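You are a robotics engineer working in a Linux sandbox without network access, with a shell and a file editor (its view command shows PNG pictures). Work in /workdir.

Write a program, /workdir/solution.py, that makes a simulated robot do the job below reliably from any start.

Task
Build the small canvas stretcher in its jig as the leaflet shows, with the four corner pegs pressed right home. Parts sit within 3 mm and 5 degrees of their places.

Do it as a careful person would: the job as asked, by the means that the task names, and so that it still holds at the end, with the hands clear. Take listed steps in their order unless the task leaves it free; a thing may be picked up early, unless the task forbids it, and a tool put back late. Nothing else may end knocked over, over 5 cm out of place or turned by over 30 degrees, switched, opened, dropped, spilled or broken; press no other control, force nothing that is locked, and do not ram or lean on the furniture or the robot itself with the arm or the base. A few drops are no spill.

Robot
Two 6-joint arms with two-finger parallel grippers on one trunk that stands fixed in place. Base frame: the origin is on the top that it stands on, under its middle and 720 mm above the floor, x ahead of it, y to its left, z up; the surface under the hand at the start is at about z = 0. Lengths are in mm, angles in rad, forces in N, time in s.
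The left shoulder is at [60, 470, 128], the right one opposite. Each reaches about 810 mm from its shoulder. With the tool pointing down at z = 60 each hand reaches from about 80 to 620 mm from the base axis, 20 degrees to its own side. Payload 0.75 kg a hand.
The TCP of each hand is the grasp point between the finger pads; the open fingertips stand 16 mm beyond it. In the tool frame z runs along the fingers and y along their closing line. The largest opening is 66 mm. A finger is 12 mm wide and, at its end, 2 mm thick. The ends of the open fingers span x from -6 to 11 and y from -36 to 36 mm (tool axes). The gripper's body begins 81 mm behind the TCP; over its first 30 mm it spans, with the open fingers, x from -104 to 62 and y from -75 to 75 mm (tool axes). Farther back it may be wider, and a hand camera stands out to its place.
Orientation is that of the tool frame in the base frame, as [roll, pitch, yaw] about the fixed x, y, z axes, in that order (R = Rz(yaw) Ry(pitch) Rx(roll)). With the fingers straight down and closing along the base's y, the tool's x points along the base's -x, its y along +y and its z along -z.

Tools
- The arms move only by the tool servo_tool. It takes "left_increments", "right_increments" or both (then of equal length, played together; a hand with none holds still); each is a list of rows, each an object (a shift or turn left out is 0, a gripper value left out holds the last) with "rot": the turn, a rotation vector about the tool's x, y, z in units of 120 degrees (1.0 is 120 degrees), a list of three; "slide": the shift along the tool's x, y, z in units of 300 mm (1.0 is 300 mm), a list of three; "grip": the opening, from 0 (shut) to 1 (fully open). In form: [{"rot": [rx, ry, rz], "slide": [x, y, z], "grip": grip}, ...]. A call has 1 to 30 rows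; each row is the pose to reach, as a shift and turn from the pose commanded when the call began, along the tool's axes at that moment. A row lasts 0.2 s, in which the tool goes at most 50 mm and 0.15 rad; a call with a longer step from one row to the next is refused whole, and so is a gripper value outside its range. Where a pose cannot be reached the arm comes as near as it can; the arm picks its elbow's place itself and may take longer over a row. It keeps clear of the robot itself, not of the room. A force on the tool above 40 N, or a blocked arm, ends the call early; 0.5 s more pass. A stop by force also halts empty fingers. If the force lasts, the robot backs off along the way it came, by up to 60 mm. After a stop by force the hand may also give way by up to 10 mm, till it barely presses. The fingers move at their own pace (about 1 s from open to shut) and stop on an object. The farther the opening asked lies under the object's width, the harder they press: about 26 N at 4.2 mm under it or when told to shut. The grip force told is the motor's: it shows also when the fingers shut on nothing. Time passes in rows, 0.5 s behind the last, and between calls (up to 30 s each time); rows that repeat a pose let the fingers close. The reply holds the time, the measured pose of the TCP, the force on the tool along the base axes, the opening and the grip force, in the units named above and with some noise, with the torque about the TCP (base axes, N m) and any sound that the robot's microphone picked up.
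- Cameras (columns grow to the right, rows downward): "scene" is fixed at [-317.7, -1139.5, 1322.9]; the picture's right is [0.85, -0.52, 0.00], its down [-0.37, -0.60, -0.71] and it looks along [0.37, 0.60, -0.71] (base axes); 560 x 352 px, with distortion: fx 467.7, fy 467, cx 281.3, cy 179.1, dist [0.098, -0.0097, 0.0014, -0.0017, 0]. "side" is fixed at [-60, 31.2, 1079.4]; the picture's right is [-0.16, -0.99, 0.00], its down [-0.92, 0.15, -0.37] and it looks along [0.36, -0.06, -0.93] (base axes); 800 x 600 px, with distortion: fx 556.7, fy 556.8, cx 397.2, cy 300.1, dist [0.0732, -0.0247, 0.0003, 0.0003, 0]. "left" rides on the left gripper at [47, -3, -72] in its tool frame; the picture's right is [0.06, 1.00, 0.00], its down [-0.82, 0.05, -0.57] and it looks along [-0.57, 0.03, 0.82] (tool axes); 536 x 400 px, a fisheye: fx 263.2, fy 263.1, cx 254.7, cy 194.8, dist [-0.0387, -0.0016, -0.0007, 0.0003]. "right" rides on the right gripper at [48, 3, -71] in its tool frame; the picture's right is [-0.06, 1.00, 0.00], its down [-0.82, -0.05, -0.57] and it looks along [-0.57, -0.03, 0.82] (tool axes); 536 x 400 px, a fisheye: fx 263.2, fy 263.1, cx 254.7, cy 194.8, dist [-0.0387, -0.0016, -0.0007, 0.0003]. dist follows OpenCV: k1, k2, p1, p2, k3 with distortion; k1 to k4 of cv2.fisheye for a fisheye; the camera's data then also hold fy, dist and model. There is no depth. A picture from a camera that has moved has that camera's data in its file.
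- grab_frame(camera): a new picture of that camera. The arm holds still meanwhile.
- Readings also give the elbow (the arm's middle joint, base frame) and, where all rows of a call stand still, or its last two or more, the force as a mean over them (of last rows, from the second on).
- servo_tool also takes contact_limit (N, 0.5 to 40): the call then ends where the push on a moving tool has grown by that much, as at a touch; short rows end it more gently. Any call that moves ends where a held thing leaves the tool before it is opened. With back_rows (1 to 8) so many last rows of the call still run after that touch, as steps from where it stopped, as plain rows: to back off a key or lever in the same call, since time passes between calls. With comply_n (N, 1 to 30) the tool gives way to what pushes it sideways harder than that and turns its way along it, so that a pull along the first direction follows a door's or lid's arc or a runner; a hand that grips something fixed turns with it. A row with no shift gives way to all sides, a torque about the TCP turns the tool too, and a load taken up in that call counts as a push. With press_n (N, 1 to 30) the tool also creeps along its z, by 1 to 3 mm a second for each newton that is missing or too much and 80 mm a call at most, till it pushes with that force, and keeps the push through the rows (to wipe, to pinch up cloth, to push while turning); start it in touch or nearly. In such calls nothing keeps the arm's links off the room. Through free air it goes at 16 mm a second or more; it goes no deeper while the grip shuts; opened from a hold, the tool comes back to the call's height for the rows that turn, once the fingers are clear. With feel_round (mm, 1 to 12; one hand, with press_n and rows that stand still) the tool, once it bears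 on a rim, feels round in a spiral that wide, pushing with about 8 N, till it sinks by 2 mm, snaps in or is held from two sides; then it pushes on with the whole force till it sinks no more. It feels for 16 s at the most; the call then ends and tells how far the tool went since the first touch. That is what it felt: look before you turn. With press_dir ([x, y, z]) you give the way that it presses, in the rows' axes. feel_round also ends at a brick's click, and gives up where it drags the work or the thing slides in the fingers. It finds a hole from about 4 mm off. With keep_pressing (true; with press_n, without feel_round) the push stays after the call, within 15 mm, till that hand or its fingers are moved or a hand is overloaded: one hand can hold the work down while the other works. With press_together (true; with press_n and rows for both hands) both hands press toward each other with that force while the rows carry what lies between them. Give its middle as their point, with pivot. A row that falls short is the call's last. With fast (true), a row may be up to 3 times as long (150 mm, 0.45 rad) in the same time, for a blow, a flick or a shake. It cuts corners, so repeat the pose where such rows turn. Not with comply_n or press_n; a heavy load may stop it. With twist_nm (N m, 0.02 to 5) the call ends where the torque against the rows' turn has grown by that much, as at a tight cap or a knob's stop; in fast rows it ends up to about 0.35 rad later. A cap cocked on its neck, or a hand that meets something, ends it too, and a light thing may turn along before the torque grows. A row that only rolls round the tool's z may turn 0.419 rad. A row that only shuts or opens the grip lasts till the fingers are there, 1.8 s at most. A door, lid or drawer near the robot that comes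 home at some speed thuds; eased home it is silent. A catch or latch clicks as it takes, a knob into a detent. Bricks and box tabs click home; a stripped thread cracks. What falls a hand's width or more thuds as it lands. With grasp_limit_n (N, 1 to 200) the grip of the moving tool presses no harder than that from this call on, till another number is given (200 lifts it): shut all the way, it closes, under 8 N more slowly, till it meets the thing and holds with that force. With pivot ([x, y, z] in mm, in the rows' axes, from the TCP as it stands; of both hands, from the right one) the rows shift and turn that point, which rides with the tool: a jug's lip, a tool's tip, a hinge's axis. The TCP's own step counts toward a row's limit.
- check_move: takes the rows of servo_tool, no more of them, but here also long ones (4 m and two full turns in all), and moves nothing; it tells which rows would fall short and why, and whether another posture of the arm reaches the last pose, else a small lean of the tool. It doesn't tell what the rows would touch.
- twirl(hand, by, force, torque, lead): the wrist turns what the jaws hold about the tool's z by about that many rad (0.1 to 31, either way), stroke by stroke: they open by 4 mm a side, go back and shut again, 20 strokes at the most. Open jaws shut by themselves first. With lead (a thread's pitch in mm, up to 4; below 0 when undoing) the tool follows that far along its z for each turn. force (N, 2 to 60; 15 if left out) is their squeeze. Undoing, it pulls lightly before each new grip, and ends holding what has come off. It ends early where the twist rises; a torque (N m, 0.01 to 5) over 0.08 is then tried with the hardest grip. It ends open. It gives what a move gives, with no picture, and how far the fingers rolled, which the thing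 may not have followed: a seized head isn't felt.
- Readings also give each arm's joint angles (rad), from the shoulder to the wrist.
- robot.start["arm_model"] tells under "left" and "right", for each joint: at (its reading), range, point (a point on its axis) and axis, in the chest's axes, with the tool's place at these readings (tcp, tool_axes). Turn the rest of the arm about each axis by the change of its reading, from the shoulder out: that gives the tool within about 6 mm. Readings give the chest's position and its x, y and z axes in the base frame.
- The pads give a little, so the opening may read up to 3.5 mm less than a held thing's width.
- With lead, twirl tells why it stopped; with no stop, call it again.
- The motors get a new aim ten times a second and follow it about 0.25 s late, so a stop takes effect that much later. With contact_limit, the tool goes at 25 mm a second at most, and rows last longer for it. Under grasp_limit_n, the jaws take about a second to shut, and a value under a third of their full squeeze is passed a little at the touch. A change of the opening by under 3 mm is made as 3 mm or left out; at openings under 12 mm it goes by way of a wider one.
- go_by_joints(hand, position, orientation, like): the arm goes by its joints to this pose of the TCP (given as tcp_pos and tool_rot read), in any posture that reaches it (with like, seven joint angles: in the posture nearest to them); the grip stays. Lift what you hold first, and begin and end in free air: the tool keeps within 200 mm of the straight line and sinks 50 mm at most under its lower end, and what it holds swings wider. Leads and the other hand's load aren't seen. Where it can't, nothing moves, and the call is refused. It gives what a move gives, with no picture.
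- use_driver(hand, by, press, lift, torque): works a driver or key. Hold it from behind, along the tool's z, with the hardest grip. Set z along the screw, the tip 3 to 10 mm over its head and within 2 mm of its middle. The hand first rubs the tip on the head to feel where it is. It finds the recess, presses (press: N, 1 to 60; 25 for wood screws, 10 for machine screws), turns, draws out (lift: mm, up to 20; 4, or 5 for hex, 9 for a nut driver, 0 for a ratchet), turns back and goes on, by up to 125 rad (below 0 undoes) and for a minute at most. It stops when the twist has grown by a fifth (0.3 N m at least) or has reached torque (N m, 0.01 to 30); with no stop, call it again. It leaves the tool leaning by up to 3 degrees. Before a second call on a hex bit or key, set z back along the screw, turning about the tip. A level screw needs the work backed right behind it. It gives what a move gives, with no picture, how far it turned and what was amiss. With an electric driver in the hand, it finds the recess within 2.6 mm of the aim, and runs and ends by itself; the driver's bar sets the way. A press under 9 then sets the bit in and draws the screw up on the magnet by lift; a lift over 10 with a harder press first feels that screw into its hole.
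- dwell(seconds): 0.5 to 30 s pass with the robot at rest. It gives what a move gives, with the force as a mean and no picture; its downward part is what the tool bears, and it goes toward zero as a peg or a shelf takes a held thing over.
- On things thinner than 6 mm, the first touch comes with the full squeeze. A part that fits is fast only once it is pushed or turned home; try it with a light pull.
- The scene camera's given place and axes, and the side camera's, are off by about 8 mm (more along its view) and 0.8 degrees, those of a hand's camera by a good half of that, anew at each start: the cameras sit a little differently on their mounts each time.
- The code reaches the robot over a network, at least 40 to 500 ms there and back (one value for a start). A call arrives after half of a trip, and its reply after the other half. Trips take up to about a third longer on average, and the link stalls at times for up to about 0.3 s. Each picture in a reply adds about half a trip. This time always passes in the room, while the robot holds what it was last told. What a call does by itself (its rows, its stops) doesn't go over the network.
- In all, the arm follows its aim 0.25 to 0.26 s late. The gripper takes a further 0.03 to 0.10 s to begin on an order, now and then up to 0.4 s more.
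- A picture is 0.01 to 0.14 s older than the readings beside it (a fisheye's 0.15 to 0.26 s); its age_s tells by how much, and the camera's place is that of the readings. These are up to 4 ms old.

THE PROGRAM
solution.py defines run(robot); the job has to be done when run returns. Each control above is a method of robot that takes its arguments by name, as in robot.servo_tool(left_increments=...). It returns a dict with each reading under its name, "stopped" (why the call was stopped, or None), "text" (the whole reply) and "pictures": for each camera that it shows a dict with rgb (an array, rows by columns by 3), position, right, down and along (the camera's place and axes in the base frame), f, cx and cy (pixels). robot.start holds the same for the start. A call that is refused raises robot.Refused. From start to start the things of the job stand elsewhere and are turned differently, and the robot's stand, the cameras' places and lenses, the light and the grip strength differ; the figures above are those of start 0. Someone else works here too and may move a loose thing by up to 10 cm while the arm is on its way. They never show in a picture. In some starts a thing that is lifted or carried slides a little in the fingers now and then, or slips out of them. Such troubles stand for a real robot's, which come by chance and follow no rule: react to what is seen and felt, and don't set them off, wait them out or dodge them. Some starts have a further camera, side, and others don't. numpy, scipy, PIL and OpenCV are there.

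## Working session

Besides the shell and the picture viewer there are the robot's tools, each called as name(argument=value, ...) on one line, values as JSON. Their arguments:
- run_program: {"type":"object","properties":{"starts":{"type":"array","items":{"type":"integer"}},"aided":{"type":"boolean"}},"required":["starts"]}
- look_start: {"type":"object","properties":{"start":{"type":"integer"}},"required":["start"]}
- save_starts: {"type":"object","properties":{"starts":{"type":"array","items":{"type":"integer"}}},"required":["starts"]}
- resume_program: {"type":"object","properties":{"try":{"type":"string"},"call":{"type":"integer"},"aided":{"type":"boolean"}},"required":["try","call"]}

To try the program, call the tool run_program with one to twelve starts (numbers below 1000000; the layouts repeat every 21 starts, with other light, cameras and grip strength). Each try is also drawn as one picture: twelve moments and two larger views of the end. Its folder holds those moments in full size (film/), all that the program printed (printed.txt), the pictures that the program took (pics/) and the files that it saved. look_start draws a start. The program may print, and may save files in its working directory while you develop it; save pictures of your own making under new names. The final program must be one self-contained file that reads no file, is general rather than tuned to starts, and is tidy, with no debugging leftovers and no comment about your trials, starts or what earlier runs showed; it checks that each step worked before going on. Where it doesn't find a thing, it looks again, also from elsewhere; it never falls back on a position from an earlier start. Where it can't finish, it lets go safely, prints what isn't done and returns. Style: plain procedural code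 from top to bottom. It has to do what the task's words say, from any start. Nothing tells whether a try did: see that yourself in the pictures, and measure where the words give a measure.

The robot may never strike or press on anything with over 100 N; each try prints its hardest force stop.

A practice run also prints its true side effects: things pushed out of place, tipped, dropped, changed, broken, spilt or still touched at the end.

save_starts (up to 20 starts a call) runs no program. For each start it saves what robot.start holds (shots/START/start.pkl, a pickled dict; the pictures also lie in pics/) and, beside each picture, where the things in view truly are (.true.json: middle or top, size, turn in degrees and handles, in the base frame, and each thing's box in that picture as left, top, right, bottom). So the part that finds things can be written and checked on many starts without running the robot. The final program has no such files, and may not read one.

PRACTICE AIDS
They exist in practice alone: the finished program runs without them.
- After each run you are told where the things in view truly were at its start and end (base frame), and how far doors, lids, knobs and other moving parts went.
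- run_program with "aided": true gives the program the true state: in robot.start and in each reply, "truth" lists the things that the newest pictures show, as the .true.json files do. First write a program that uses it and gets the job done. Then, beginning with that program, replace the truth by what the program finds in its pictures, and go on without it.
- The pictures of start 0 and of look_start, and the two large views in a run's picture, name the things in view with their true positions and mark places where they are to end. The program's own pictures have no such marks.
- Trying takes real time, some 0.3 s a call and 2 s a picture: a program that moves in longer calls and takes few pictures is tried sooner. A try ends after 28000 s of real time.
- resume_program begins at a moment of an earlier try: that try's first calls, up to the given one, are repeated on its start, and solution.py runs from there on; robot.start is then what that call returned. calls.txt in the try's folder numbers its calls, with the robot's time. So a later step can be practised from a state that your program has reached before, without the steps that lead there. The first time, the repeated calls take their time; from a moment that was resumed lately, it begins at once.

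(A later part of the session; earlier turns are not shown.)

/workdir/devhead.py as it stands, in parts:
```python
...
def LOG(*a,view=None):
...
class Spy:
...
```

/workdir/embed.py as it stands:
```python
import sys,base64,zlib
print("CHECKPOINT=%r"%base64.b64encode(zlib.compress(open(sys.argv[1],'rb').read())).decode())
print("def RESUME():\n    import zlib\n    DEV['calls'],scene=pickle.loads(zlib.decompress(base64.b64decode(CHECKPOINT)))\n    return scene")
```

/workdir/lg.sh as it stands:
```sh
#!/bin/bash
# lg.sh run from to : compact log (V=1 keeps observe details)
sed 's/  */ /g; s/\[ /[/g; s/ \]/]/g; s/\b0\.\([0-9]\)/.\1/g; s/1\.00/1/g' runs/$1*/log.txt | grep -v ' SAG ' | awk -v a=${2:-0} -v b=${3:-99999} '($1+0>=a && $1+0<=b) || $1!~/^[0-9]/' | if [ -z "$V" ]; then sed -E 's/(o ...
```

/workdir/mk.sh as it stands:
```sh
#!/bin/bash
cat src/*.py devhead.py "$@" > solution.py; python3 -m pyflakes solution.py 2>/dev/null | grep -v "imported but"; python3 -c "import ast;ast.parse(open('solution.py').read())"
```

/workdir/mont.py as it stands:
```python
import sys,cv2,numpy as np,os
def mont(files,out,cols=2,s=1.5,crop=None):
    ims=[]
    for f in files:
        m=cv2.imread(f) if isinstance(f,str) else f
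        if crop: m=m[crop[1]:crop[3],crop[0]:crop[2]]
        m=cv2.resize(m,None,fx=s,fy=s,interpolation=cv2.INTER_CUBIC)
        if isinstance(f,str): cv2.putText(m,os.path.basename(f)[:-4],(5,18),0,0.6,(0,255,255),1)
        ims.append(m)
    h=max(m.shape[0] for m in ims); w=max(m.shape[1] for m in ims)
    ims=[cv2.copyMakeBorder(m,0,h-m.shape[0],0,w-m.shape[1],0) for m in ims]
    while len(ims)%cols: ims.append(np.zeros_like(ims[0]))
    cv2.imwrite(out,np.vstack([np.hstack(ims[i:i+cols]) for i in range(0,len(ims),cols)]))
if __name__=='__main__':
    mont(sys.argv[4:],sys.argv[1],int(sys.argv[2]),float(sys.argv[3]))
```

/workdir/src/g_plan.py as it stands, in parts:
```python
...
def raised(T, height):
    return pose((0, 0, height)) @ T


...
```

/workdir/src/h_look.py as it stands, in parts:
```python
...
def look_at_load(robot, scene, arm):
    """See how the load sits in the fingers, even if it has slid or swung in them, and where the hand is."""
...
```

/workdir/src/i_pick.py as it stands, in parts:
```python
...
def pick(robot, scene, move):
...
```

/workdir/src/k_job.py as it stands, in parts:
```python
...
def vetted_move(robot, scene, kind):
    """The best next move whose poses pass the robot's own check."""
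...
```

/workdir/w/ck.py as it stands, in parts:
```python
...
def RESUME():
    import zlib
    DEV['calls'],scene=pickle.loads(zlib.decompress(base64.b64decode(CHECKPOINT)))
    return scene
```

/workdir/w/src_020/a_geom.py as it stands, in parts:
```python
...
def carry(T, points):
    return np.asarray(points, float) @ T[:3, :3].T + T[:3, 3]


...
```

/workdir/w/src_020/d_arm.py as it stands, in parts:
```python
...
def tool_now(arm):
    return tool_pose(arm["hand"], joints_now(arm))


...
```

run_program(starts=[0,1,3,6,7,9])

```text
start 0: the program ran to its end; ended at 1791 s after 946 calls; force stops 0; side effects: none; picture: runs/021_start0/film.png
truly, at the start (base frame, mm): long stretcher bar middle [310.0, 165.0, 17.0], turned 2.0 degrees; short stretcher bar middle [366.0, 280.0, 17.0], turned -1.0 degrees; long stretcher bar middle [314.0, 225.0, 17.0], turned 3.0 degrees; short stretcher bar middle [324.0, -264.0, 17.0], turned 7.0 degrees; cross bar middle [346.0, 344.0, 9.0], turned 177.0 degrees; small mitred brace middle [83.0, -262.0, 6.0], turned 141.0 degrees; small mitred brace middle [230.0, -424.0, 6.0], turned 112.0 degrees; small mitred brace middle [299.0, -389.0, 6.0], turned -89.0 degrees; small mitred brace middle [363.0, -403.0, 6.0], turned 91.0 degrees; corner peg middle [487.0, -279.0, 5.0], turned -119.0 degrees; corner peg middle [604.0, -276.0, 5.0], turned 166.0 degrees; corner peg middle [549.0, -361.0, 5.0], turned 164.0 degrees; corner peg middle [540.0, -427.0, 5.0], turned 55.0 degrees; green paint pot middle [323.0, 491.0, 28.0], turned -90.0 degrees; oil bottle middle [403.0, 563.0, 37.0], turned -90.0 degrees; red paint pot middle [323.0, 563.0, 28.0], turned -90.0 degrees
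truly, at the end (base frame, mm): long stretcher bar middle [433.0, -50.0, 29.0], turned 90.0 degrees; short stretcher bar middle [328.0, 85.0, 29.0], turned 0.0 degrees; long stretcher bar middle [223.0, -50.0, 29.0], turned -90.0 degrees; short stretcher bar middle [328.0, -185.0, 29.0], turned 0.0 degrees; cross bar middle [328.0, -50.0, 21.0], turned 0.0 degrees; small mitred brace middle [253.0, -154.0, 36.0], turned 135.0 degrees; small mitred brace middle [403.0, 55.0, 36.0], turned -45.0 degrees; small mitred brace middle [403.0, -155.0, 36.0], turned -135.0 degrees; small mitred brace middle [253.0, 55.0, 36.0], turned 45.0 degrees; corner peg middle [433.0, -185.0, 30.0], turned 119.0 degrees; corner peg middle [433.0, 85.0, 30.0], turned 172.0 degrees; corner peg middle [223.0, 85.0, 30.0], turned -138.0 degrees; corner peg middle [223.0, -185.0, 30.0], turned -9.0 degrees; green paint pot middle [323.0, 491.0, 28.0], turned -90.0 degrees; orange paint pot middle [243.0, 491.0, 28.0], turned -90.0 degrees; red paint pot middle [323.0, 563.0, 28.0], turned -90.0 degrees
Setback: the long bar has shifted too far in the fingers
Setback: the cross bar has shifted too far in the fingers
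Setback: the cross bar has shifted too far in the fingers
Setback: the corner peg is not seen in the fingers
Setback: the corner peg is not seen in the fingers
Setback: the corner peg is not seen in the fingers
Setback: the corner peg is not seen in the fingers
Setback: the corner peg is not seen in the fingers
The stretcher is built.

start 1: the program ran to its end; ended at 3485 s after 1841 calls; force stops 0; side effects: none; picture: runs/021_start1/film.png
truly, at the start (base frame, mm): long stretcher bar middle [306.0, 221.0, 17.0], turned -2.0 degrees; short stretcher bar middle [425.0, 319.0, 17.0], turned 1.0 degrees; long stretcher bar middle [328.0, 273.0, 17.0], turned 0.0 degrees; short stretcher bar middle [142.0, -204.0, 17.0], turned 173.0 degrees; cross bar middle [393.0, 415.0, 9.0], turned 157.0 degrees; small mitred brace middle [48.0, -313.0, 6.0], turned 180.0 degrees; small mitred brace middle [184.0, -353.0, 6.0], turned 68.0 degrees; small mitred brace middle [293.0, -367.0, 6.0], turned -99.0 degrees; small mitred brace middle [621.0, -319.0, 6.0], turned -125.0 degrees; corner peg middle [490.0, -250.0, 5.0], turned 98.0 degrees; corner peg middle [496.0, -292.0, 5.0], turned 124.0 degrees; corner peg middle [364.0, -303.0, 5.0], turned -22.0 degrees; corner peg middle [516.0, -398.0, 5.0], turned 98.0 degrees; leaflet middle [597.0, 1.0, 133.0], turned -90.0 degrees; peg block middle [411.0, -296.0, 9.0], turned -101.0 degrees
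truly, at the end (base frame, mm): long stretcher bar middle [223.0, 3.0, 38.0], turned -90.0 degrees; short stretcher bar middle [330.0, 128.0, 43.0], turned -6.0 degrees; long stretcher bar middle [433.0, 0.0, 29.0], turned -90.0 degrees; short stretcher bar middle [328.0, -133.0, 30.0], turned -1.0 degrees; cross bar middle [328.0, 2.0, 26.0], turned -1.0 degrees; small mitred brace middle [254.0, 106.0, 54.0], turned 42.0 degrees; small mitred brace middle [253.0, -103.0, 39.0], turned 135.0 degrees; small mitred brace middle [403.0, -104.0, 37.0], turned -136.0 degrees; small mitred brace middle [621.0, -319.0, 6.0], turned -125.0 degrees; corner peg middle [223.0, -132.0, 31.0], turned -174.0 degrees; corner peg middle [226.0, 139.0, 47.0], turned -9.0 degrees; corner peg middle [433.0, -134.0, 30.0], turned -119.0 degrees; corner peg middle [433.0, 137.0, 30.0], turned -164.0 degrees; green paint pot middle [323.0, 541.0, 28.0], turned -90.0 degrees; orange paint pot middle [243.0, 541.0, 28.0], turned -90.0 degrees; red paint pot middle [323.0, 613.0, 28.0], turned -90.0 degrees
Setback: the long bar has shifted too far in the fingers
Setback: the long bar has shifted too far in the fingers
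Setback: a short bar is not where it was
Setback: the short bar has shifted too far in the fingers
Setback: the short bar has shifted too far in the fingers
Setback: the short bar has shifted too far in the fingers
Setback: the cross bar has shifted too far in the fingers
Setback: the cross bar has shifted too far in the fingers
Setback: the corner peg could not be lined up
Setback: the right arm is held up
Setback: the right arm is held up
Setback: the right arm was stopped on its way
Setback: the right arm is held up
Setback: the right arm is held up
Setback: the right arm is held up
Setback: the right arm is held up
Setback: the right arm is held up
Setback: the right arm is held up
Setback: the right arm is held up
Setback: the right arm is held up
Setback: the right arm is held up
Setback: the right arm is held up
Setback: the right arm is held up
Setback: the right arm is held up
Setback: the right arm is held up
Setback: a brace is not where it was
Setback: the right arm is held up
Setback: the right arm is held up
Setback: the right arm is held up
Setback: the right arm is held up
Not done: 2 x brace

start 3: the program ran to its end; ended at 2160 s after 1129 calls; force stops 0; side effects: none; picture: runs/021_start3/film.png
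truly, at the start (base frame, mm): long stretcher bar middle [323.0, 213.0, 17.0], turned -4.0 degrees; short stretcher bar middle [240.0, 360.0, 17.0], turned 0.0 degrees; long stretcher bar middle [367.0, 284.0, 17.0], turned 1.0 degrees; short stretcher bar middle [137.0, -48.0, 17.0], turned -79.0 degrees; cross bar middle [252.0, 426.0, 9.0], turned 9.0 degrees; small mitred brace middle [432.0, -467.0, 6.0], turned -159.0 degrees; small mitred brace middle [132.0, -257.0, 6.0], turned 117.0 degrees; small mitred brace middle [290.0, -283.0, 6.0], turned -96.0 degrees; small mitred brace middle [362.0, -311.0, 6.0], turned 91.0 degrees; corner peg middle [459.0, -213.0, 5.0], turned -165.0 degrees; corner peg middle [502.0, -296.0, 5.0], turned 16.0 degrees; corner peg middle [524.0, -351.0, 5.0], turned 76.0 degrees; corner peg middle [418.0, -393.0, 24.0], turned -6.0 degrees; green paint pot middle [323.0, 541.0, 28.0], turned -90.0 degrees; oil bottle middle [403.0, 613.0, 37.0], turned -90.0 degrees; red paint pot middle [323.0, 613.0, 28.0], turned -90.0 degrees
truly, at the end (base frame, mm): long stretcher bar middle [433.0, 0.0, 29.0], turned -90.0 degrees; short stretcher bar middle [328.0, -135.0, 29.0], turned 180.0 degrees; long stretcher bar middle [223.0, 0.0, 29.0], turned -90.0 degrees; short stretcher bar middle [328.0, 134.0, 29.0], turned 0.0 degrees; cross bar middle [329.0, -1.0, 21.0], turned 180.0 degrees; small mitred brace middle [403.0, -105.0, 36.0], turned -135.0 degrees; small mitred brace middle [253.0, -106.0, 36.0], turned 135.0 degrees; small mitred brace middle [253.0, 104.0, 36.0], turned 45.0 degrees; small mitred brace middle [404.0, 104.0, 36.0], turned -45.0 degrees; corner peg middle [223.0, -135.0, 30.0], turned -4.0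 degrees; corner peg middle [433.0, 135.0, 30.0], turned -102.0 degrees; corner peg middle [223.0, 135.0, 30.0], turned -28.0 degrees; corner peg middle [433.0, -135.0, 30.0], turned 7.0 degrees; green paint pot middle [323.0, 541.0, 28.0], turned -90.0 degrees; orange paint pot middle [243.0, 541.0, 28.0], turned -90.0 degrees; red paint pot middle [323.0, 613.0, 28.0], turned -90.0 degrees
Setback: the cross bar has shifted too far in the fingers
Setback: no clear way for the left arm
Setback: the cross bar has shifted too far in the fingers
Setback: the cross bar has shifted too far in the fingers
Setback: the cross bar has shifted too far in the fingers
Setback: the cross bar has shifted too far in the fingers
Setback: the cross bar has shifted too far in the fingers
Setback: the cross bar has shifted too far in the fingers
Setback: the cross bar has shifted too far in the fingers
Setback: the brace has shifted too far in the fingers
Setback: the brace could not be lined up
The stretcher is built.

start 6: the program ran to its end; ended at 2589 s after 1621 calls; force stops 0; side effects: none; picture: runs/021_start6/film.png
truly, at the start (base frame, mm): long stretcher bar middle [334.0, 209.0, 17.0], turned -1.0 degrees; short stretcher bar middle [390.0, 347.0, 17.0], turned -1.0 degrees; long stretcher bar middle [242.0, 261.0, 17.0], turned 2.0 degrees; short stretcher bar middle [330.0, -223.0, 17.0], turned 0.0 degrees; cross bar middle [412.0, 434.0, 9.0], turned -161.0 degrees; small mitred brace middle [103.0, -266.0, 6.0], turned -29.0 degrees; small mitred brace middle [284.0, -339.0, 6.0], turned 113.0 degrees; small mitred brace middle [503.0, -465.0, 6.0], turned 162.0 degrees; small mitred brace middle [371.0, -349.0, 6.0], turned 88.0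 degrees; corner peg middle [520.0, -309.0, 5.0], turned -167.0 degrees; corner peg middle [425.0, -314.0, 24.0], turned 5.0 degrees; corner peg middle [429.0, -354.0, 24.0], turned 5.0 degrees; corner peg middle [583.0, -271.0, 5.0], turned -157.0 degrees; green paint pot middle [323.0, 541.0, 28.0], turned -90.0 degrees; peg block middle [427.0, -334.0, 9.0], turned -85.0 degrees; oil bottle middle [403.0, 613.0, 37.0], turned -90.0 degrees
truly, at the end (base frame, mm): long stretcher bar middle [223.0, 0.0, 29.0], turned -90.0 degrees; short stretcher bar middle [328.0, 135.0, 29.0], turned 0.0 degrees; long stretcher bar middle [433.0, 0.0, 29.0], turned 90.0 degrees; short stretcher bar middle [328.0, -135.0, 29.0], turned 0.0 degrees; cross bar middle [328.0, 0.0, 21.0], turned 0.0 degrees; small mitred brace middle [103.0, -266.0, 6.0], turned -29.0 degrees; small mitred brace middle [284.0, -339.0, 6.0], turned 113.0 degrees; small mitred brace middle [503.0, -465.0, 6.0], turned 162.0 degrees; small mitred brace middle [371.0, -349.0, 6.0], turned 88.0 degrees; corner peg middle [433.0, 135.0, 30.0], turned -99.0 degrees; corner peg middle [434.0, -135.0, 30.0], turned 31.0 degrees; corner peg middle [223.0, -135.0, 30.0], turned 53.0 degrees; corner peg middle [176.0, 237.0, 18.0], turned -108.0 degrees; green paint pot middle [323.0, 541.0, 28.0], turned -90.0 degrees; orange paint pot middle [243.0, 541.0, 28.0], turned -90.0 degrees; red paint pot middle [323.0, 613.0, 28.0], turned -90.0 degrees
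Setback: the long bar has shifted too far in the fingers
Setback: the long bar has shifted too far in the fingers
Setback: a short bar is not where it was
Setback: the cross bar has shifted too far in the fingers
Setback: the cross bar has shifted too far in the fingers
Setback: the cross bar has shifted too far in the fingers
Setback: the cross bar has shifted too far in the fingers
Setback: the cross bar has shifted too far in the fingers
Setback: the cross bar has shifted too far in the fingers
Setback: the cross bar does not go in
Setback: a corner peg is not where it was
Setback: the corner peg did not stay where it was put
Setback: no way was found to take a corner peg
Setback: no way was found to take a corner peg
Setback: no way was found to take a corner peg
Setback: no way was found to take a corner peg
Setback: no way was found to take a corner peg
Setback: no way was found to take a corner peg
Setback: no way was found to take a corner peg
Setback: no way was found to take a corner peg
Setback: no way was found to take a corner peg
Setback: no way was found to take a corner peg
Setback: no way was found to take a corner peg
Setback: no way was found to take a corner peg
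Setback: no way was found to take a corner peg
Setback: no way was found to take a corner peg
Setback: no way was found to take a corner peg
Setback: no way was found to take a corner peg
Setback: no way was found to take a corner peg
Setback: no way was found to take a corner peg
Not done: 1 x corner peg, 4 x brace

start 7: the program ran to its end; ended at 1835 s after 953 calls; force stops 0; side effects: none; picture: runs/021_start7/film.png
truly, at the start (base frame, mm): long stretcher bar middle [285.0, 218.0, 17.0], turned 1.0 degrees; short stretcher bar middle [303.0, 473.0, 17.0], turned 3.0 degrees; long stretcher bar middle [305.0, 278.0, 17.0], turned 2.0 degrees; short stretcher bar middle [348.0, -208.0, 17.0], turned 4.0 degrees; cross bar middle [432.0, 357.0, 9.0], turned -168.0 degrees; small mitred brace middle [66.0, -160.0, 6.0], turned -115.0 degrees; small mitred brace middle [253.0, -376.0, 6.0], turned 97.0 degrees; small mitred brace middle [315.0, -363.0, 6.0], turned -90.0 degrees; small mitred brace middle [364.0, -334.0, 6.0], turned 94.0 degrees; corner peg middle [471.0, -280.0, 5.0], turned -11.0 degrees; corner peg middle [587.0, -271.0, 5.0], turned 86.0 degrees; corner peg middle [404.0, -342.0, 5.0], turned 170.0 degrees; corner peg middle [531.0, -420.0, 5.0], turned 141.0 degrees; green paint pot middle [323.0, 541.0, 28.0], turned -90.0 degrees; oil bottle middle [403.0, 613.0, 37.0], turned -90.0 degrees; red paint pot middle [323.0, 613.0, 28.0], turned -90.0 degrees
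truly, at the end (base frame, mm): long stretcher bar middle [433.0, 0.0, 29.0], turned -90.0 degrees; short stretcher bar middle [328.0, 135.0, 29.0], turned 0.0 degrees; long stretcher bar middle [223.0, 0.0, 29.0], turned -90.0 degrees; short stretcher bar middle [328.0, -135.0, 29.0], turned 0.0 degrees; cross bar middle [328.0, 0.0, 21.0], turned -180.0 degrees; small mitred brace middle [403.0, -105.0, 36.0], turned -135.0 degrees; small mitred brace middle [403.0, 105.0, 36.0], turned -45.0 degrees; small mitred brace middle [253.0, 105.0, 36.0], turned 45.0 degrees; small mitred brace middle [253.0, -105.0, 36.0], turned 135.0 degrees; corner peg middle [223.0, -135.0, 30.0], turned 153.0 degrees; corner peg middle [223.0, 135.0, 30.0], turned 178.0 degrees; corner peg middle [433.0, -135.0, 30.0], turned -38.0 degrees; corner peg middle [433.0, 135.0, 30.0], turned -94.0 degrees; green paint pot middle [323.0, 541.0, 28.0], turned -90.0 degrees; orange paint pot middle [243.0, 541.0, 28.0], turned -90.0 degrees; red paint pot middle [323.0, 613.0, 28.0], turned -90.0 degrees
Setback: a long bar is not where it was
Setback: the left arm met something
Setback: the corner peg is not seen in the fingers
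Setback: the corner peg could not be lined up
Setback: no way was found to take a corner peg
Setback: the brace has shifted too far in the fingers
The stretcher is built.

start 9: the program ran to its end; ended at 2073 s after 1102 calls; force stops 0; side effects: none; picture: runs/021_start9/film.png
truly, at the start (base frame, mm): long stretcher bar middle [270.0, 222.0, 17.0], turned -1.0 degrees; short stretcher bar middle [278.0, 334.0, 17.0], turned 0.0 degrees; long stretcher bar middle [268.0, 280.0, 17.0], turned -3.0 degrees; short stretcher bar middle [310.0, -200.0, 17.0], turned -180.0 degrees; cross bar middle [250.0, 394.0, 9.0], turned 179.0 degrees; small mitred brace middle [45.0, -168.0, 6.0], turned -71.0 degrees; small mitred brace middle [195.0, -343.0, 6.0], turned 80.0 degrees; small mitred brace middle [13.0, -312.0, 6.0], turned -34.0 degrees; small mitred brace middle [467.0, -466.0, 6.0], turned 7.0 degrees; corner peg middle [531.0, -287.0, 5.0], turned -126.0 degrees; corner peg middle [351.0, -251.0, 5.0], turned -100.0 degrees; corner peg middle [296.0, -333.0, 24.0], turned 16.0 degrees; corner peg middle [401.0, -377.0, 5.0], turned -51.0 degrees; green paint pot middle [273.0, 541.0, 28.0], turned -90.0 degrees; oil bottle middle [353.0, 613.0, 37.0], turned -90.0 degrees; red paint pot middle [273.0, 613.0, 28.0], turned -90.0 degrees
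truly, at the end (base frame, mm): long stretcher bar middle [383.0, 0.0, 29.0], turned -90.0 degrees; short stretcher bar middle [278.0, 135.0, 29.0], turned 0.0 degrees; long stretcher bar middle [173.0, 0.0, 29.0], turned -90.0 degrees; short stretcher bar middle [278.0, -135.0, 29.0], turned 0.0 degrees; cross bar middle [278.0, 0.0, 21.0], turned 180.0 degrees; small mitred brace middle [353.0, -105.0, 36.0], turned -135.0 degrees; small mitred brace middle [353.0, 104.0, 36.0], turned -45.0 degrees; small mitred brace middle [203.0, 105.0, 36.0], turned 45.0 degrees; small mitred brace middle [204.0, -104.0, 36.0], turned 135.0 degrees; corner peg middle [383.0, 135.0, 30.0], turned -96.0 degrees; corner peg middle [173.0, 135.0, 30.0], turned -31.0 degrees; corner peg middle [173.0, -135.0, 30.0], turned 67.0 degrees; corner peg middle [383.0, -135.0, 30.0], turned -43.0 degrees; green paint pot middle [273.0, 541.0, 28.0], turned -90.0 degrees; oil bottle middle [353.0, 613.0, 37.0], turned -90.0 degrees; orange paint pot middle [193.0, 541.0, 28.0], turned -90.0 degrees
Setback: the long bar has shifted too far in the fingers
Setback: the long bar has shifted too far in the fingers
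Setback: the long bar has shifted too far in the fingers
Setback: the long bar has shifted too far in the fingers
Setback: the short bar has shifted too far in the fingers
Setback: the cross bar has shifted too far in the fingers
Setback: the cross bar has shifted too far in the fingers
Setback: the left arm met something
Setback: the cross bar has shifted too far in the fingers
Setback: the cross bar has shifted too far in the fingers
Setback: the corner peg is not seen in the fingers
The stretcher is built.
```

```bash
cd /workdir; cp -r src w/src_021; cat > ev.sh <<'E'
#!/bin/bash
# events only
W=${W:-150} ./lg.sh $1 $2 $3 | grep -E "MOVE|SETBACK|SEARCH|STOPPED|stock|CRASH|CHECK|SOUND|END|Error"
E
chmod +x ev.sh; ./lg.sh 021_start0 50 135 | grep -v -E "^[0-9]+ [0-9]+ (long|short|cross|brace|block|peg|standing|found) "; ./ev.sh 021_start9 0 420
```

```text
51 73 bearing left {0: (np.int64(387), (.9405684754521964), (.9802631578947368))} #4
55 83 bearing left {0: (np.int64(421), (.9572446555819477), (.9852941176470589))} #5
59 90 bearing left {0: (np.int64(427), (.9344262295081968), (.8956043956043956))} #6
76 107 MOVE long left [310.97 225.25 -.01] [223.8 -48.64 12.] True 0 0 2.00
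80 122 observe long lo:245/.98/.93 thing [2.95 1.63 -.06 -.01 .01 .08] #7
83 130 at grasp [-.47 .51 -.77] [-1.4 .9 -1.5]
84 132 closed [-.36 .31 -.69] [.3 -1.2 -.3] 29.40
86 136 lifted [.8 -.2 .3] 29.40
87 136 observe long lo:172/.92/.88 thing [.86 -.11 .98 .39 -.05 -.29] #8
90 142 observe long lo:165/.97/.93 thing [-.03 -.21 .56 .08 .04 .04] #9
90 142 SETBACK the long bar has shifted too far in the fingers
95 148 MOVE long left [222.91 -50.82 148.75] [140. -48.16 0.] False 0 0 4.05
98 152 observe long lo:182/.96/.90 thing [-.79 .58 -.88 .25 .2 -.2] #10
101 158 observe long lo:187/.98/.95 thing [-1.44 2.31 -.39 .65 .48 -.89] #11
104 163 observe long lo:186/.98/.95 thing [-.85 1.93 .34 .49 .33 -.96] #12
105 166 set down [.04 .79 -1.07 .6 .37 .02] [0. 5.7 4.2]
111 174 observe long lo:242/.98/.96 thing [-.46 -2.26 -.14 0. .02 .79] #13
115 180 MOVE long right [137.78 -46.92 -.14] [223.8 -48.64 12.] True 0 0 1.97
119 188 observe long lo:211/1/.99 thing [1.06 2.7 -.05 .01 -.07 1.11] #14
122 195 at grasp [.76 1.64 1.6] [.2 0. -.1]
124 198 closed [.25 1.23 -.5] [-.3 -.3 5.3] 29.40
126 203 lifted [.1 .4 -1.3] 29.40
127 203 observe long lo:168/.95/.89 thing [-.35 3.37 1.33 .8 -.16 .07] #15
130 206 observe long lo:156/.97/.93 thing [-.31 .73 -.31 .33 -.28 -.06] #16
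130 206 line up 0 [-5.48 -5.07 0. -7.06 3.18 .11] height 57.88
133 211 observe long lo:168/.98/.95 thing [-.05 1.14 .04 .47 -.29 -.1] #17
133 211 line up 1 [-.07 -.11 0. -.18 -.02 .07] height 18.32
76 112 MOVE long left [272.13 277.65 -.02] [174.31 -2.61 12.] True 0 0 1.98
90 147 SETBACK the long bar has shifted too far in the fingers
95 154 MOVE long left [174.75 -3.97 149.14] [220. 277.67 0.] False 0 0 4.92
113 184 MOVE long left [272.68 218.88 -.36] [174.31 -2.61 12.] True 0 0 2.00
127 210 SETBACK the long bar has shifted too far in the fingers
132 217 MOVE long left [176.42 -4.04 150.17] [100. 77.67 0.] False 0 0 4.34
151 246 MOVE long left [99.5 79.63 -.17] [384.31 -2.05 12.] True 0 0 1.97
184 310 MOVE long left [214.99 278.51 -.08] [174.31 -2.61 12.] True 10 10 2.38
198 339 SETBACK the long bar has shifted too far in the fingers
203 346 MOVE long left [178.52 -3.03 145.48] [220. 237.67 0.] False 8 9 4.22
221 376 MOVE long left [217.42 239.09 -.09] [174.31 -2.61 12.] True 10 9 2.38
235 403 SETBACK the long bar has shifted too far in the fingers
240 410 MOVE long left [175.93 -7.75 143.65] [220. 237.67 0.] False 9 10 4.15
246 423 LOAD SEARCH .72 .74 [.04 -.05 -.18 -.01 .06 -.02]
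249 431 LOAD SEARCH .74 .77 [.02 .01 .06 -.04 -.03 .02]
258 444 MOVE long left [219.97 238.91 -.09] [174.31 -2.61 12.] True 10 9 2.13
290 504 MOVE short left [278.86 331.84 .19] [278.95 132.67 12.] True 0 0 1.17
324 570 MOVE short right [311.96 -201.99 -.02] [279.67 -137.33 12.] True 0 0 1.48
338 595 SETBACK the short bar has shifted too far in the fingers
343 602 MOVE short right [278.07 -138.46 155.68] [460. -282.33 0.] False 0 0 3.97
361 632 MOVE short right [461.69 -282.41 -.03] [279.67 -137.33 12.] True 0 0 1.26
398 704 MOVE cross left [254.04 392.76 0.] [279.31 -2.33 12.] True 0 0 1.16
409 725 LOAD SEARCH .42 .72 [-2.53 -.09 1.27 .25 38.94 .66]
412 732 SETBACK the cross bar has shifted too far in the fingers
417 739 MOVE cross left [276.41 1.92 103.39] [220. 277.67 0.] False 39 40 3.13
```

```bash
cd /workdir && for s in 0 1 3 6 7 9; do echo == $s; ./lg.sh 021_start$s | grep -A9 "MOVE cross" | grep -E "MOVE cross|closed|SEARCH|observe cross" | head -6 | cut -c1-130; done
```

```text
== 0
255 440 MOVE cross left [345.04 347.08 -.03] [328.8 -48.16 12.] True 10 9 1.48
259 446 observe cross cr:168/1/1 thing [-1.49 1.78 -.02 -0. -.01 -.06] #43
263 455 closed [1. -.13 -.18] [-.8 1.1 .3] 29.40
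266 460 observe cross cr:132/1/1 thing [.46 -1.14 .77 -.35 -.13 -.19] #44
270 470 observe cross cr:132/.98/1 thing [-.13 .5 .92 .11 .12 -.15] #45
273 475 observe cross cr:130/.88/1 thing [-.18 .3 .69 -.07 .22 -.18] #46
== 1
365 654 MOVE cross left [390.63 416.06 -.01] [328.69 2.37 12.] True 0 0 1.15
369 663 observe cross cr:156/1/1 thing [-1.43 .09 -.02 0. 0. .28] #57
373 672 closed [-1.42 1.08 -.84] [1. -.2 .5] 29.60
376 678 observe cross cr:125/1/1 thing [1.1 -1.04 .97 -.45 .19 -.44] #58
379 683 observe cross cr:123/.84/.71 thing [2. -.15 1.03 -.32 .52 -.55] #59
384 690 MOVE cross left [323.57 2.59 150.67] [340. 282.37 0.] False 1 0 2.99
== 3
250 456 MOVE cross left [254.74 426.21 -.02] [333.23 .26 12.] True 0 0 1.16
254 463 observe cross cr:160/.98/1 thing [1.53 -1.8 -.03 -0. -.02 .42] #46
258 473 closed [.24 .4 .1] [-.3 .2 -.5] 29.50
261 478 LOAD SEARCH .08 .77 [3.24 .05 .48 -.18 -42.19 .54]
261 478 observe cross cr:104/.99/1 thing [-.71 .98 -.19 .23 -.16 -.11] #47
264 485 observe cross cr:102/.89/1 thing [-.96 -.42 -2.13 .15 -.86 -.09] #48
== 6
331 542 MOVE cross left [416.18 433.73 -.02] [331.77 -3.03 12.] True 0 0 1.19
335 548 observe cross cr:151/1/1 thing [1.04 -1.65 -.02 0. .01 -.03] #52
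339 558 closed [-.38 .15 -1.47] [-.3 .7 .2] 29.40
342 562 observe cross cr:123/.92/1 thing [-.59 .04 .72 .12 .01 -.24] #53
345 568 LOAD SEARCH .79 .79 [-.76 -.08 .12 -0. -.11 -.05]
345 568 observe cross cr:121/.79/.64 thing [-1.02 -.39 -.55 .03 -.15 -.08] #54
== 7
310 543 MOVE cross left [433.32 359.26 -.04] [328.79 -.03 12.] True 0 0 1.17
314 551 observe cross cr:154/1/1 thing [1. -1.04 -.05 0. .01 -.66] #38
319 562 closed [.37 -1.1 .66] [-3.9 1.1 2.5] 29.40
322 568 observe cross cr:125/1/1 thing [.1 -.2 .46 .25 .5 -.36] #39
325 573 observe cross cr:124/.93/.93 thing [2.02 .09 .96 .28 .36 -0.] #40
328 579 observe cross cr:123/.88/1 thing [.89 .18 .75 .28 .08 -.06] #41
== 9
398 704 MOVE cross left [254.04 392.76 0.] [279.31 -2.33 12.] True 0 0 1.16
402 711 observe cross cr:154/1/1 thing [-2.61 1.16 -.02 0. -.01 .08] #71
406 720 closed [-.52 .41 -.26] [0. .1 -.6] 29.20
409 725 LOAD SEARCH .42 .72 [-2.53 -.09 1.27 .25 38.94 .66]
409 725 observe cross cr:96/.96/1 thing [.38 -.51 -.09 -.11 .11 -.08] #72
412 732 observe cross cr:98/.94/1 thing [.17 .77 -.54 .4 1. -.09] #73
```

```bash
cd /workdir && python3 mont.py w/m.png 2 0.6 runs/021_start9/v071.jpg runs/021_start9/v072.jpg runs/021_start3/v046.jpg runs/021_start3/v047.jpg; ./ev.sh 021_start3 250 560;  ./ev.sh 021_start6 330 560; ./ev.sh 021_start9 410 560
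```

```text
250 456 MOVE cross left [254.74 426.21 -.02] [333.23 .26 12.] True 0 0 1.16
261 478 LOAD SEARCH .08 .77 [3.24 .05 .48 -.18 -42.19 .54]
264 485 SETBACK the cross bar has shifted too far in the fingers
269 492 MOVE cross left [301.25 31.3 93.92] [380. 280.26 0.] False 42 42 3.07
269 492 SETBACK no clear way for the left arm
274 500 MOVE cross left [297. 36.29 109.3] [340. 280.26 0.] False 42 42 3.07
292 529 MOVE cross left [338.94 281.09 -.05] [333.23 .26 12.] True 0 0 1.25
307 561 SETBACK the cross bar has shifted too far in the fingers
312 568 MOVE cross left [338.73 -3.87 148.72] [380. 280.26 0.] False 1 0 3.11
331 604 MOVE cross left [374.73 280.54 -.05] [333.23 .26 12.] True 10 9 1.36
347 638 SETBACK the cross bar has shifted too far in the fingers
352 645 MOVE cross left [333.67 -.84 149.33] [380. 280.26 0.] False 8 10 3.13
371 679 MOVE cross left [375.56 282.46 -.05] [333.23 .26 12.] True 10 10 1.37
385 705 LOAD SEARCH .65 .65 [-.82 -.02 .07 -.01 -.17 .01]
385 705 SETBACK the cross bar has shifted too far in the fingers
390 714 MOVE cross left [329.93 -3.98 153.09] [380. 280.26 0.] False 9 10 3.46
408 744 MOVE cross left [377.28 281.27 -.06] [333.23 .26 12.] True 10 9 1.64
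423 774 SETBACK the cross bar has shifted too far in the fingers
428 780 MOVE cross left [332.2 -1.86 123.28] [380. 280.26 0.] False 10 9 3.50
446 810 MOVE cross left [375.31 280.68 -.03] [333.23 .26 12.] True 10 10 1.75
461 842 SETBACK the cross bar has shifted too far in the fingers
466 848 MOVE cross left [336.57 3.15 136.74] [380. 280.26 0.] False 10 9 3.66
485 886 MOVE cross left [378.38 281.1 -.05] [333.23 .26 12.] True 0 0 1.84
499 912 LOAD SEARCH .61 .61 [-.76 -.09 .06 -.32 -.18 .02]
499 912 SETBACK the cross bar has shifted too far in the fingers
504 920 MOVE cross left [331.45 -.72 144.47] [340. 280.26 0.] False 0 0 3.60
522 950 MOVE cross left [336.51 282.08 -.04] [333.23 .26 12.] True 0 0 1.85
536 976 LOAD SEARCH .71 .71 [-.26 -.01 -.03 -.07 -.07 .02]
536 976 SETBACK the cross bar has shifted too far in the fingers
541 985 MOVE cross left [329.38 .77 151.84] [420. 280.26 0.] False 0 0 3.59
559 1016 MOVE cross left [414.93 280.96 -.06] [333.23 .26 12.] True 20 19 1.77
331 542 MOVE cross left [416.18 433.73 -.02] [331.77 -3.03 12.] True 0 0 1.19
345 568 LOAD SEARCH .79 .79 [-.76 -.08 .12 -0. -.11 -.05]
345 568 SETBACK the cross bar has shifted too far in the fingers
350 577 MOVE cross left [327.77 -4.39 147.94] [340. 276.97 0.] False 1 0 3.03
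368 605 MOVE cross left [338.03 278.33 -.02] [331.77 -3.03 12.] True 0 0 1.27
383 634 SETBACK the cross bar has shifted too far in the fingers
388 641 MOVE cross left [336.07 -4.54 146.91] [340. 276.97 0.] False 0 0 3.13
407 674 MOVE cross left [338.57 278.49 -.02] [331.77 -3.03 12.] True 10 10 1.37
422 703 SETBACK the cross bar has shifted too far in the fingers
427 710 MOVE cross left [333.11 -3.45 148.46] [331.77 -3.03 12.] True 9 10 1.40
431 719 LOAD SEARCH .79 .79 [-.86 -0. .1 .03 -.24 -.01]
431 719 SETBACK the cross bar has shifted too far in the fingers
436 727 MOVE cross left [326.59 -1.44 125.47] [340. 276.97 0.] False 11 10 3.15
454 755 MOVE cross left [338.84 277.95 -.02] [331.77 -3.03 12.] True 10 10 1.40
468 780 LOAD SEARCH .75 .75 [-1.73 -.13 .35 -.08 -.15 -.09]
468 780 SETBACK the cross bar has shifted too far in the fingers
473 788 MOVE cross left [328.37 -3.26 146.29] [340. 276.97 0.] False 9 9 3.62
491 816 MOVE cross left [340.12 278.61 -.02] [331.77 -3.03 12.] True 10 10 1.79
506 846 SETBACK the cross bar has shifted too far in the fingers
511 852 MOVE cross left [334.42 -.44 119.48] [340. 276.97 0.] False 10 9 3.71
530 886 MOVE cross left [338.87 278.8 -.03] [331.77 -3.03 12.] True 0 0 1.87
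412 732 SETBACK the cross bar has shifted too far in the fingers
417 739 MOVE cross left [276.41 1.92 103.39] [220. 277.67 0.] False 39 40 3.13
435 768 MOVE cross left [219.05 279.19 -.03] [279.31 -2.33 12.] True 0 0 1.25
450 801 SETBACK the cross bar has shifted too far in the fingers
455 808 MOVE cross left [283.97 -2.74 146.06] [220. 277.67 0.] False 1 0 3.18
461 824 STOPPED servo_tool stopped in row 5 (left hand): the held thing left the tool; the commanded pose is now the measured one
461 824 SETBACK the left arm met something
498 871 stock [('cross', ([220., 275., 99.]))] -> [('cross', ([216., 285., -0.]))]
502 881 MOVE cross left [215.97 284.93 -.03] [279.31 -2.33 12.] True 10 10 1.40
517 912 SETBACK the cross bar has shifted too far in the fingers
522 919 MOVE cross left [281.57 -.6 144.52] [220. 277.67 0.] False 8 9 3.25
541 954 MOVE cross left [216.1 280.05 -.09] [279.31 -2.33 12.] True 10 10 1.43
555 980 LOAD SEARCH .81 .81 [-.64 -0. -.01 -.03 -.11 -.01]
555 980 SETBACK the cross bar has shifted too far in the fingers
560 989 MOVE cross left [278.54 -2.51 141.13] [220. 277.67 0.] False 9 10 3.50
```

View /workdir/w/m.png

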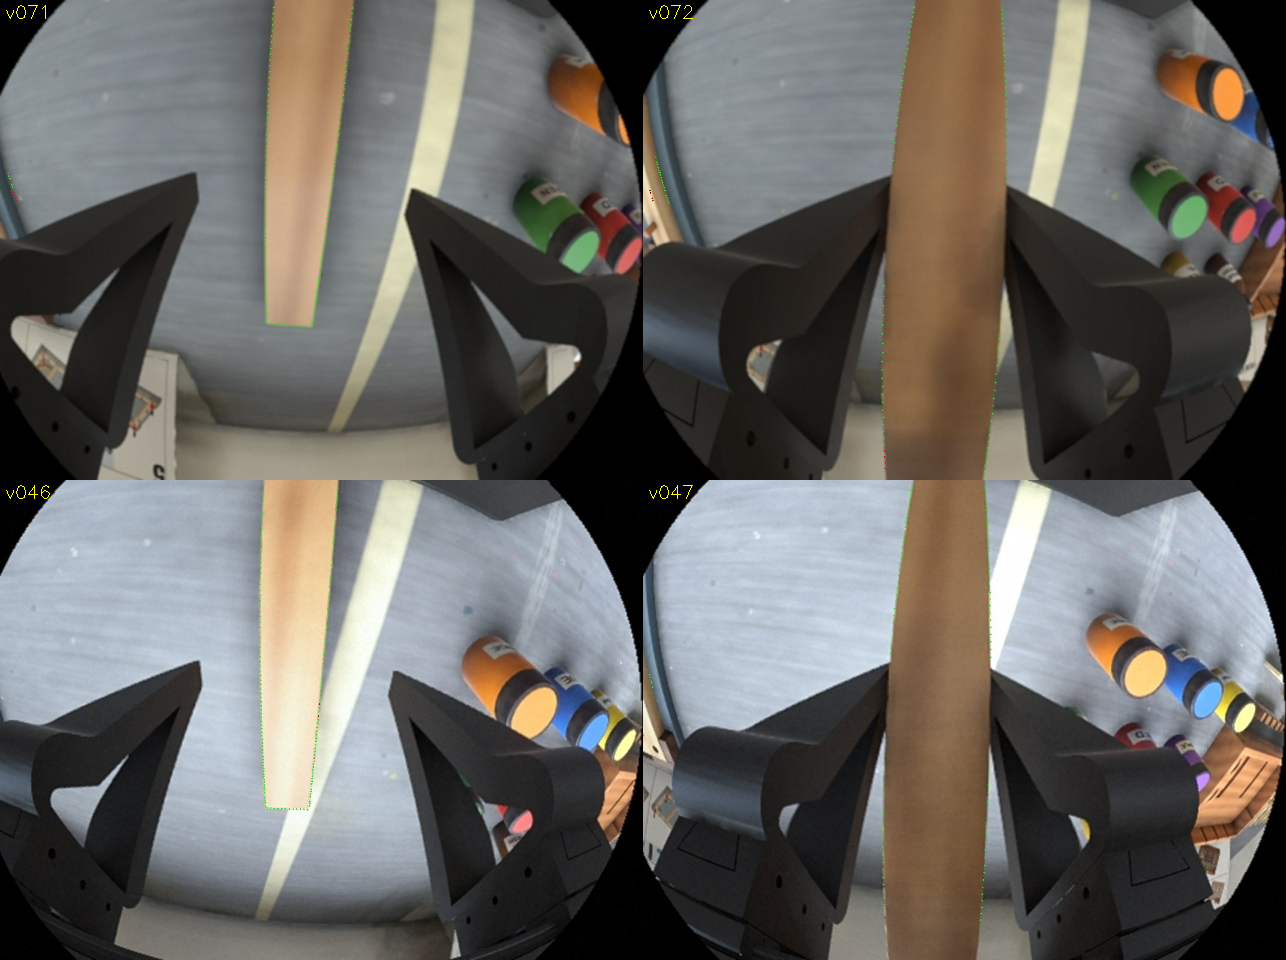

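```bash
cd /workdir && ls runs/021_start9/*.pkl | head -30 | tr '\n' ' '; cat > x6.py <<'E'
def run(robot):
    robot=Spy(robot); scene=RESUME(); arm=scene['arms'][0]
    move=vetted_move(robot,scene,'cross'); thing=move['thing']
    global go_straight
    gs=go_straight; ims=[]
    def slow(robot,arm,T,pace=0.4,opening=None):
        if arm['load'] is None: return gs(robot,arm,T,pace,opening)
        z0=tool_now(arm)[2,3]
        for z in np.arange(z0+12,T[2,3]+6,12):
            gs(robot,arm,raised(T,z-T[2,3]),pace)
            try: look_at_load(robot,scene,arm)
            except Setback: pass
            L=tool_now(arm)@arm['grip']; LOG('Z',tool_now(arm)[:3,3],'pitch',np.degrees(np.arcsin(L[2,0])),'ends',carry(L,[(120,0,18),(-120,0,18)]).ravel(),arm['force'])
        for c in robot.start['pictures']:
            if c in('side','scene'): cv2.imwrite('%s%d.png'%(c,DEV['calls']),robot.grab_frame(camera=c)['pictures'][c]['rgb'][...,::-1])
    go_straight=slow
    pick(robot,scene,move)
E
python3 embed.py runs/021_start9/s394.pkl > w/ck.py; ./mk.sh w/ck.py x6.py
```

```text
runs/021_start9/s1028.pkl runs/021_start9/s1059.pkl runs/021_start9/s1093.pkl runs/021_start9/s111.pkl runs/021_start9/s127.pkl runs/021_start9/s131.pkl runs/021_start9/s149.pkl runs/021_start9/s182.pkl runs/021_start9/s198.pkl runs/021_start9/s202.pkl runs/021_start9/s219.pkl runs/021_start9/s235.pkl runs/021_start9/s239.pkl runs/021_start9/s256.pkl runs/021_start9/s288.pkl runs/021_start9/s320.pkl runs/021_start9/s338.pkl runs/021_start9/s342.pkl runs/021_start9/s359.pkl runs/021_start9/s393.pkl runs/021_start9/s412.pkl runs/021_start9/s416.pkl runs/021_start9/s433.pkl runs/021_start9/s450.pkl runs/021_start9/s454.pkl runs/021_start9/s461.pkl runs/021_start9/s498.pkl runs/021_start9/s517.pkl runs/021_start9/s521.pkl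 runs/021_start9/s539.pkl Traceback (most recent call last):
  File "/workdir/embed.py", line 2, in <module>
    print("CHECKPOINT=%r"%base64.b64encode(zlib.compress(open(sys.argv[1],'rb').read())).decode())
                                                         ~~~~^^^^^^^^^^^^^^^^^^
FileNotFoundError: [Errno 2] No such file or directory: 'runs/021_start9/s394.pkl'
```

```bash
cd /workdir; ls; cat mk.sh; wc -l src/*; cat x6.py
```

```text
an3.py
ba.py
ba2.py
cal.py
dev.py
devhead.py
e2.py
e3.py
e4.py
embed.py
ev.sh
fing.py
fing2.py
k2.py
kfit.py
kin.py
lg.sh
mk.sh
mont.py
pics
rect.py
runs
shots
solution.py
src
start0
t1.py
t2.py
t3.py
t4.py
t5.py
t6.py
t7.py
t8.py
t9.py
w
x1.py
x2.py
x3.py
x4.py
x5.py
x6.py
#!/bin/bash
cat src/*.py devhead.py "$@" > solution.py; python3 -m pyflakes solution.py 2>/dev/null | grep -v "imported but"; python3 -c "import ast;ast.parse(open('solution.py').read())"
   62 src/a_geom.py
   80 src/b_shapes.py
  150 src/c_edges.py
  182 src/d_arm.py
  176 src/e_fit.py
  208 src/f_find.py
  312 src/g_plan.py
  222 src/h_look.py
  120 src/i_pick.py
  123 src/j_seat.py
   96 src/k_job.py
 1731 total
def run(robot):
    robot=Spy(robot); scene=RESUME(); arm=scene['arms'][0]
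    move=vetted_move(robot,scene,'cross'); thing=move['thing']
    global go_straight
    gs=go_straight; ims=[]
    def slow(robot,arm,T,pace=0.4,opening=None):
        if arm['load'] is None: return gs(robot,arm,T,pace,opening)
        z0=tool_now(arm)[2,3]
        for z in np.arange(z0+12,T[2,3]+6,12):
            gs(robot,arm,raised(T,z-T[2,3]),pace)
            try: look_at_load(robot,scene,arm)
            except Setback: pass
            L=tool_now(arm)@arm['grip']; LOG('Z',tool_now(arm)[:3,3],'pitch',np.degrees(np.arcsin(L[2,0])),'ends',carry(L,[(120,0,18),(-120,0,18)]).ravel(),arm['force'])
        for c in robot.start['pictures']:
            if c in('side','scene'): cv2.imwrite('%s%d.png'%(c,DEV['calls']),robot.grab_frame(camera=c)['pictures'][c]['rgb'][...,::-1])
    go_straight=slow
    pick(robot,scene,move)
```

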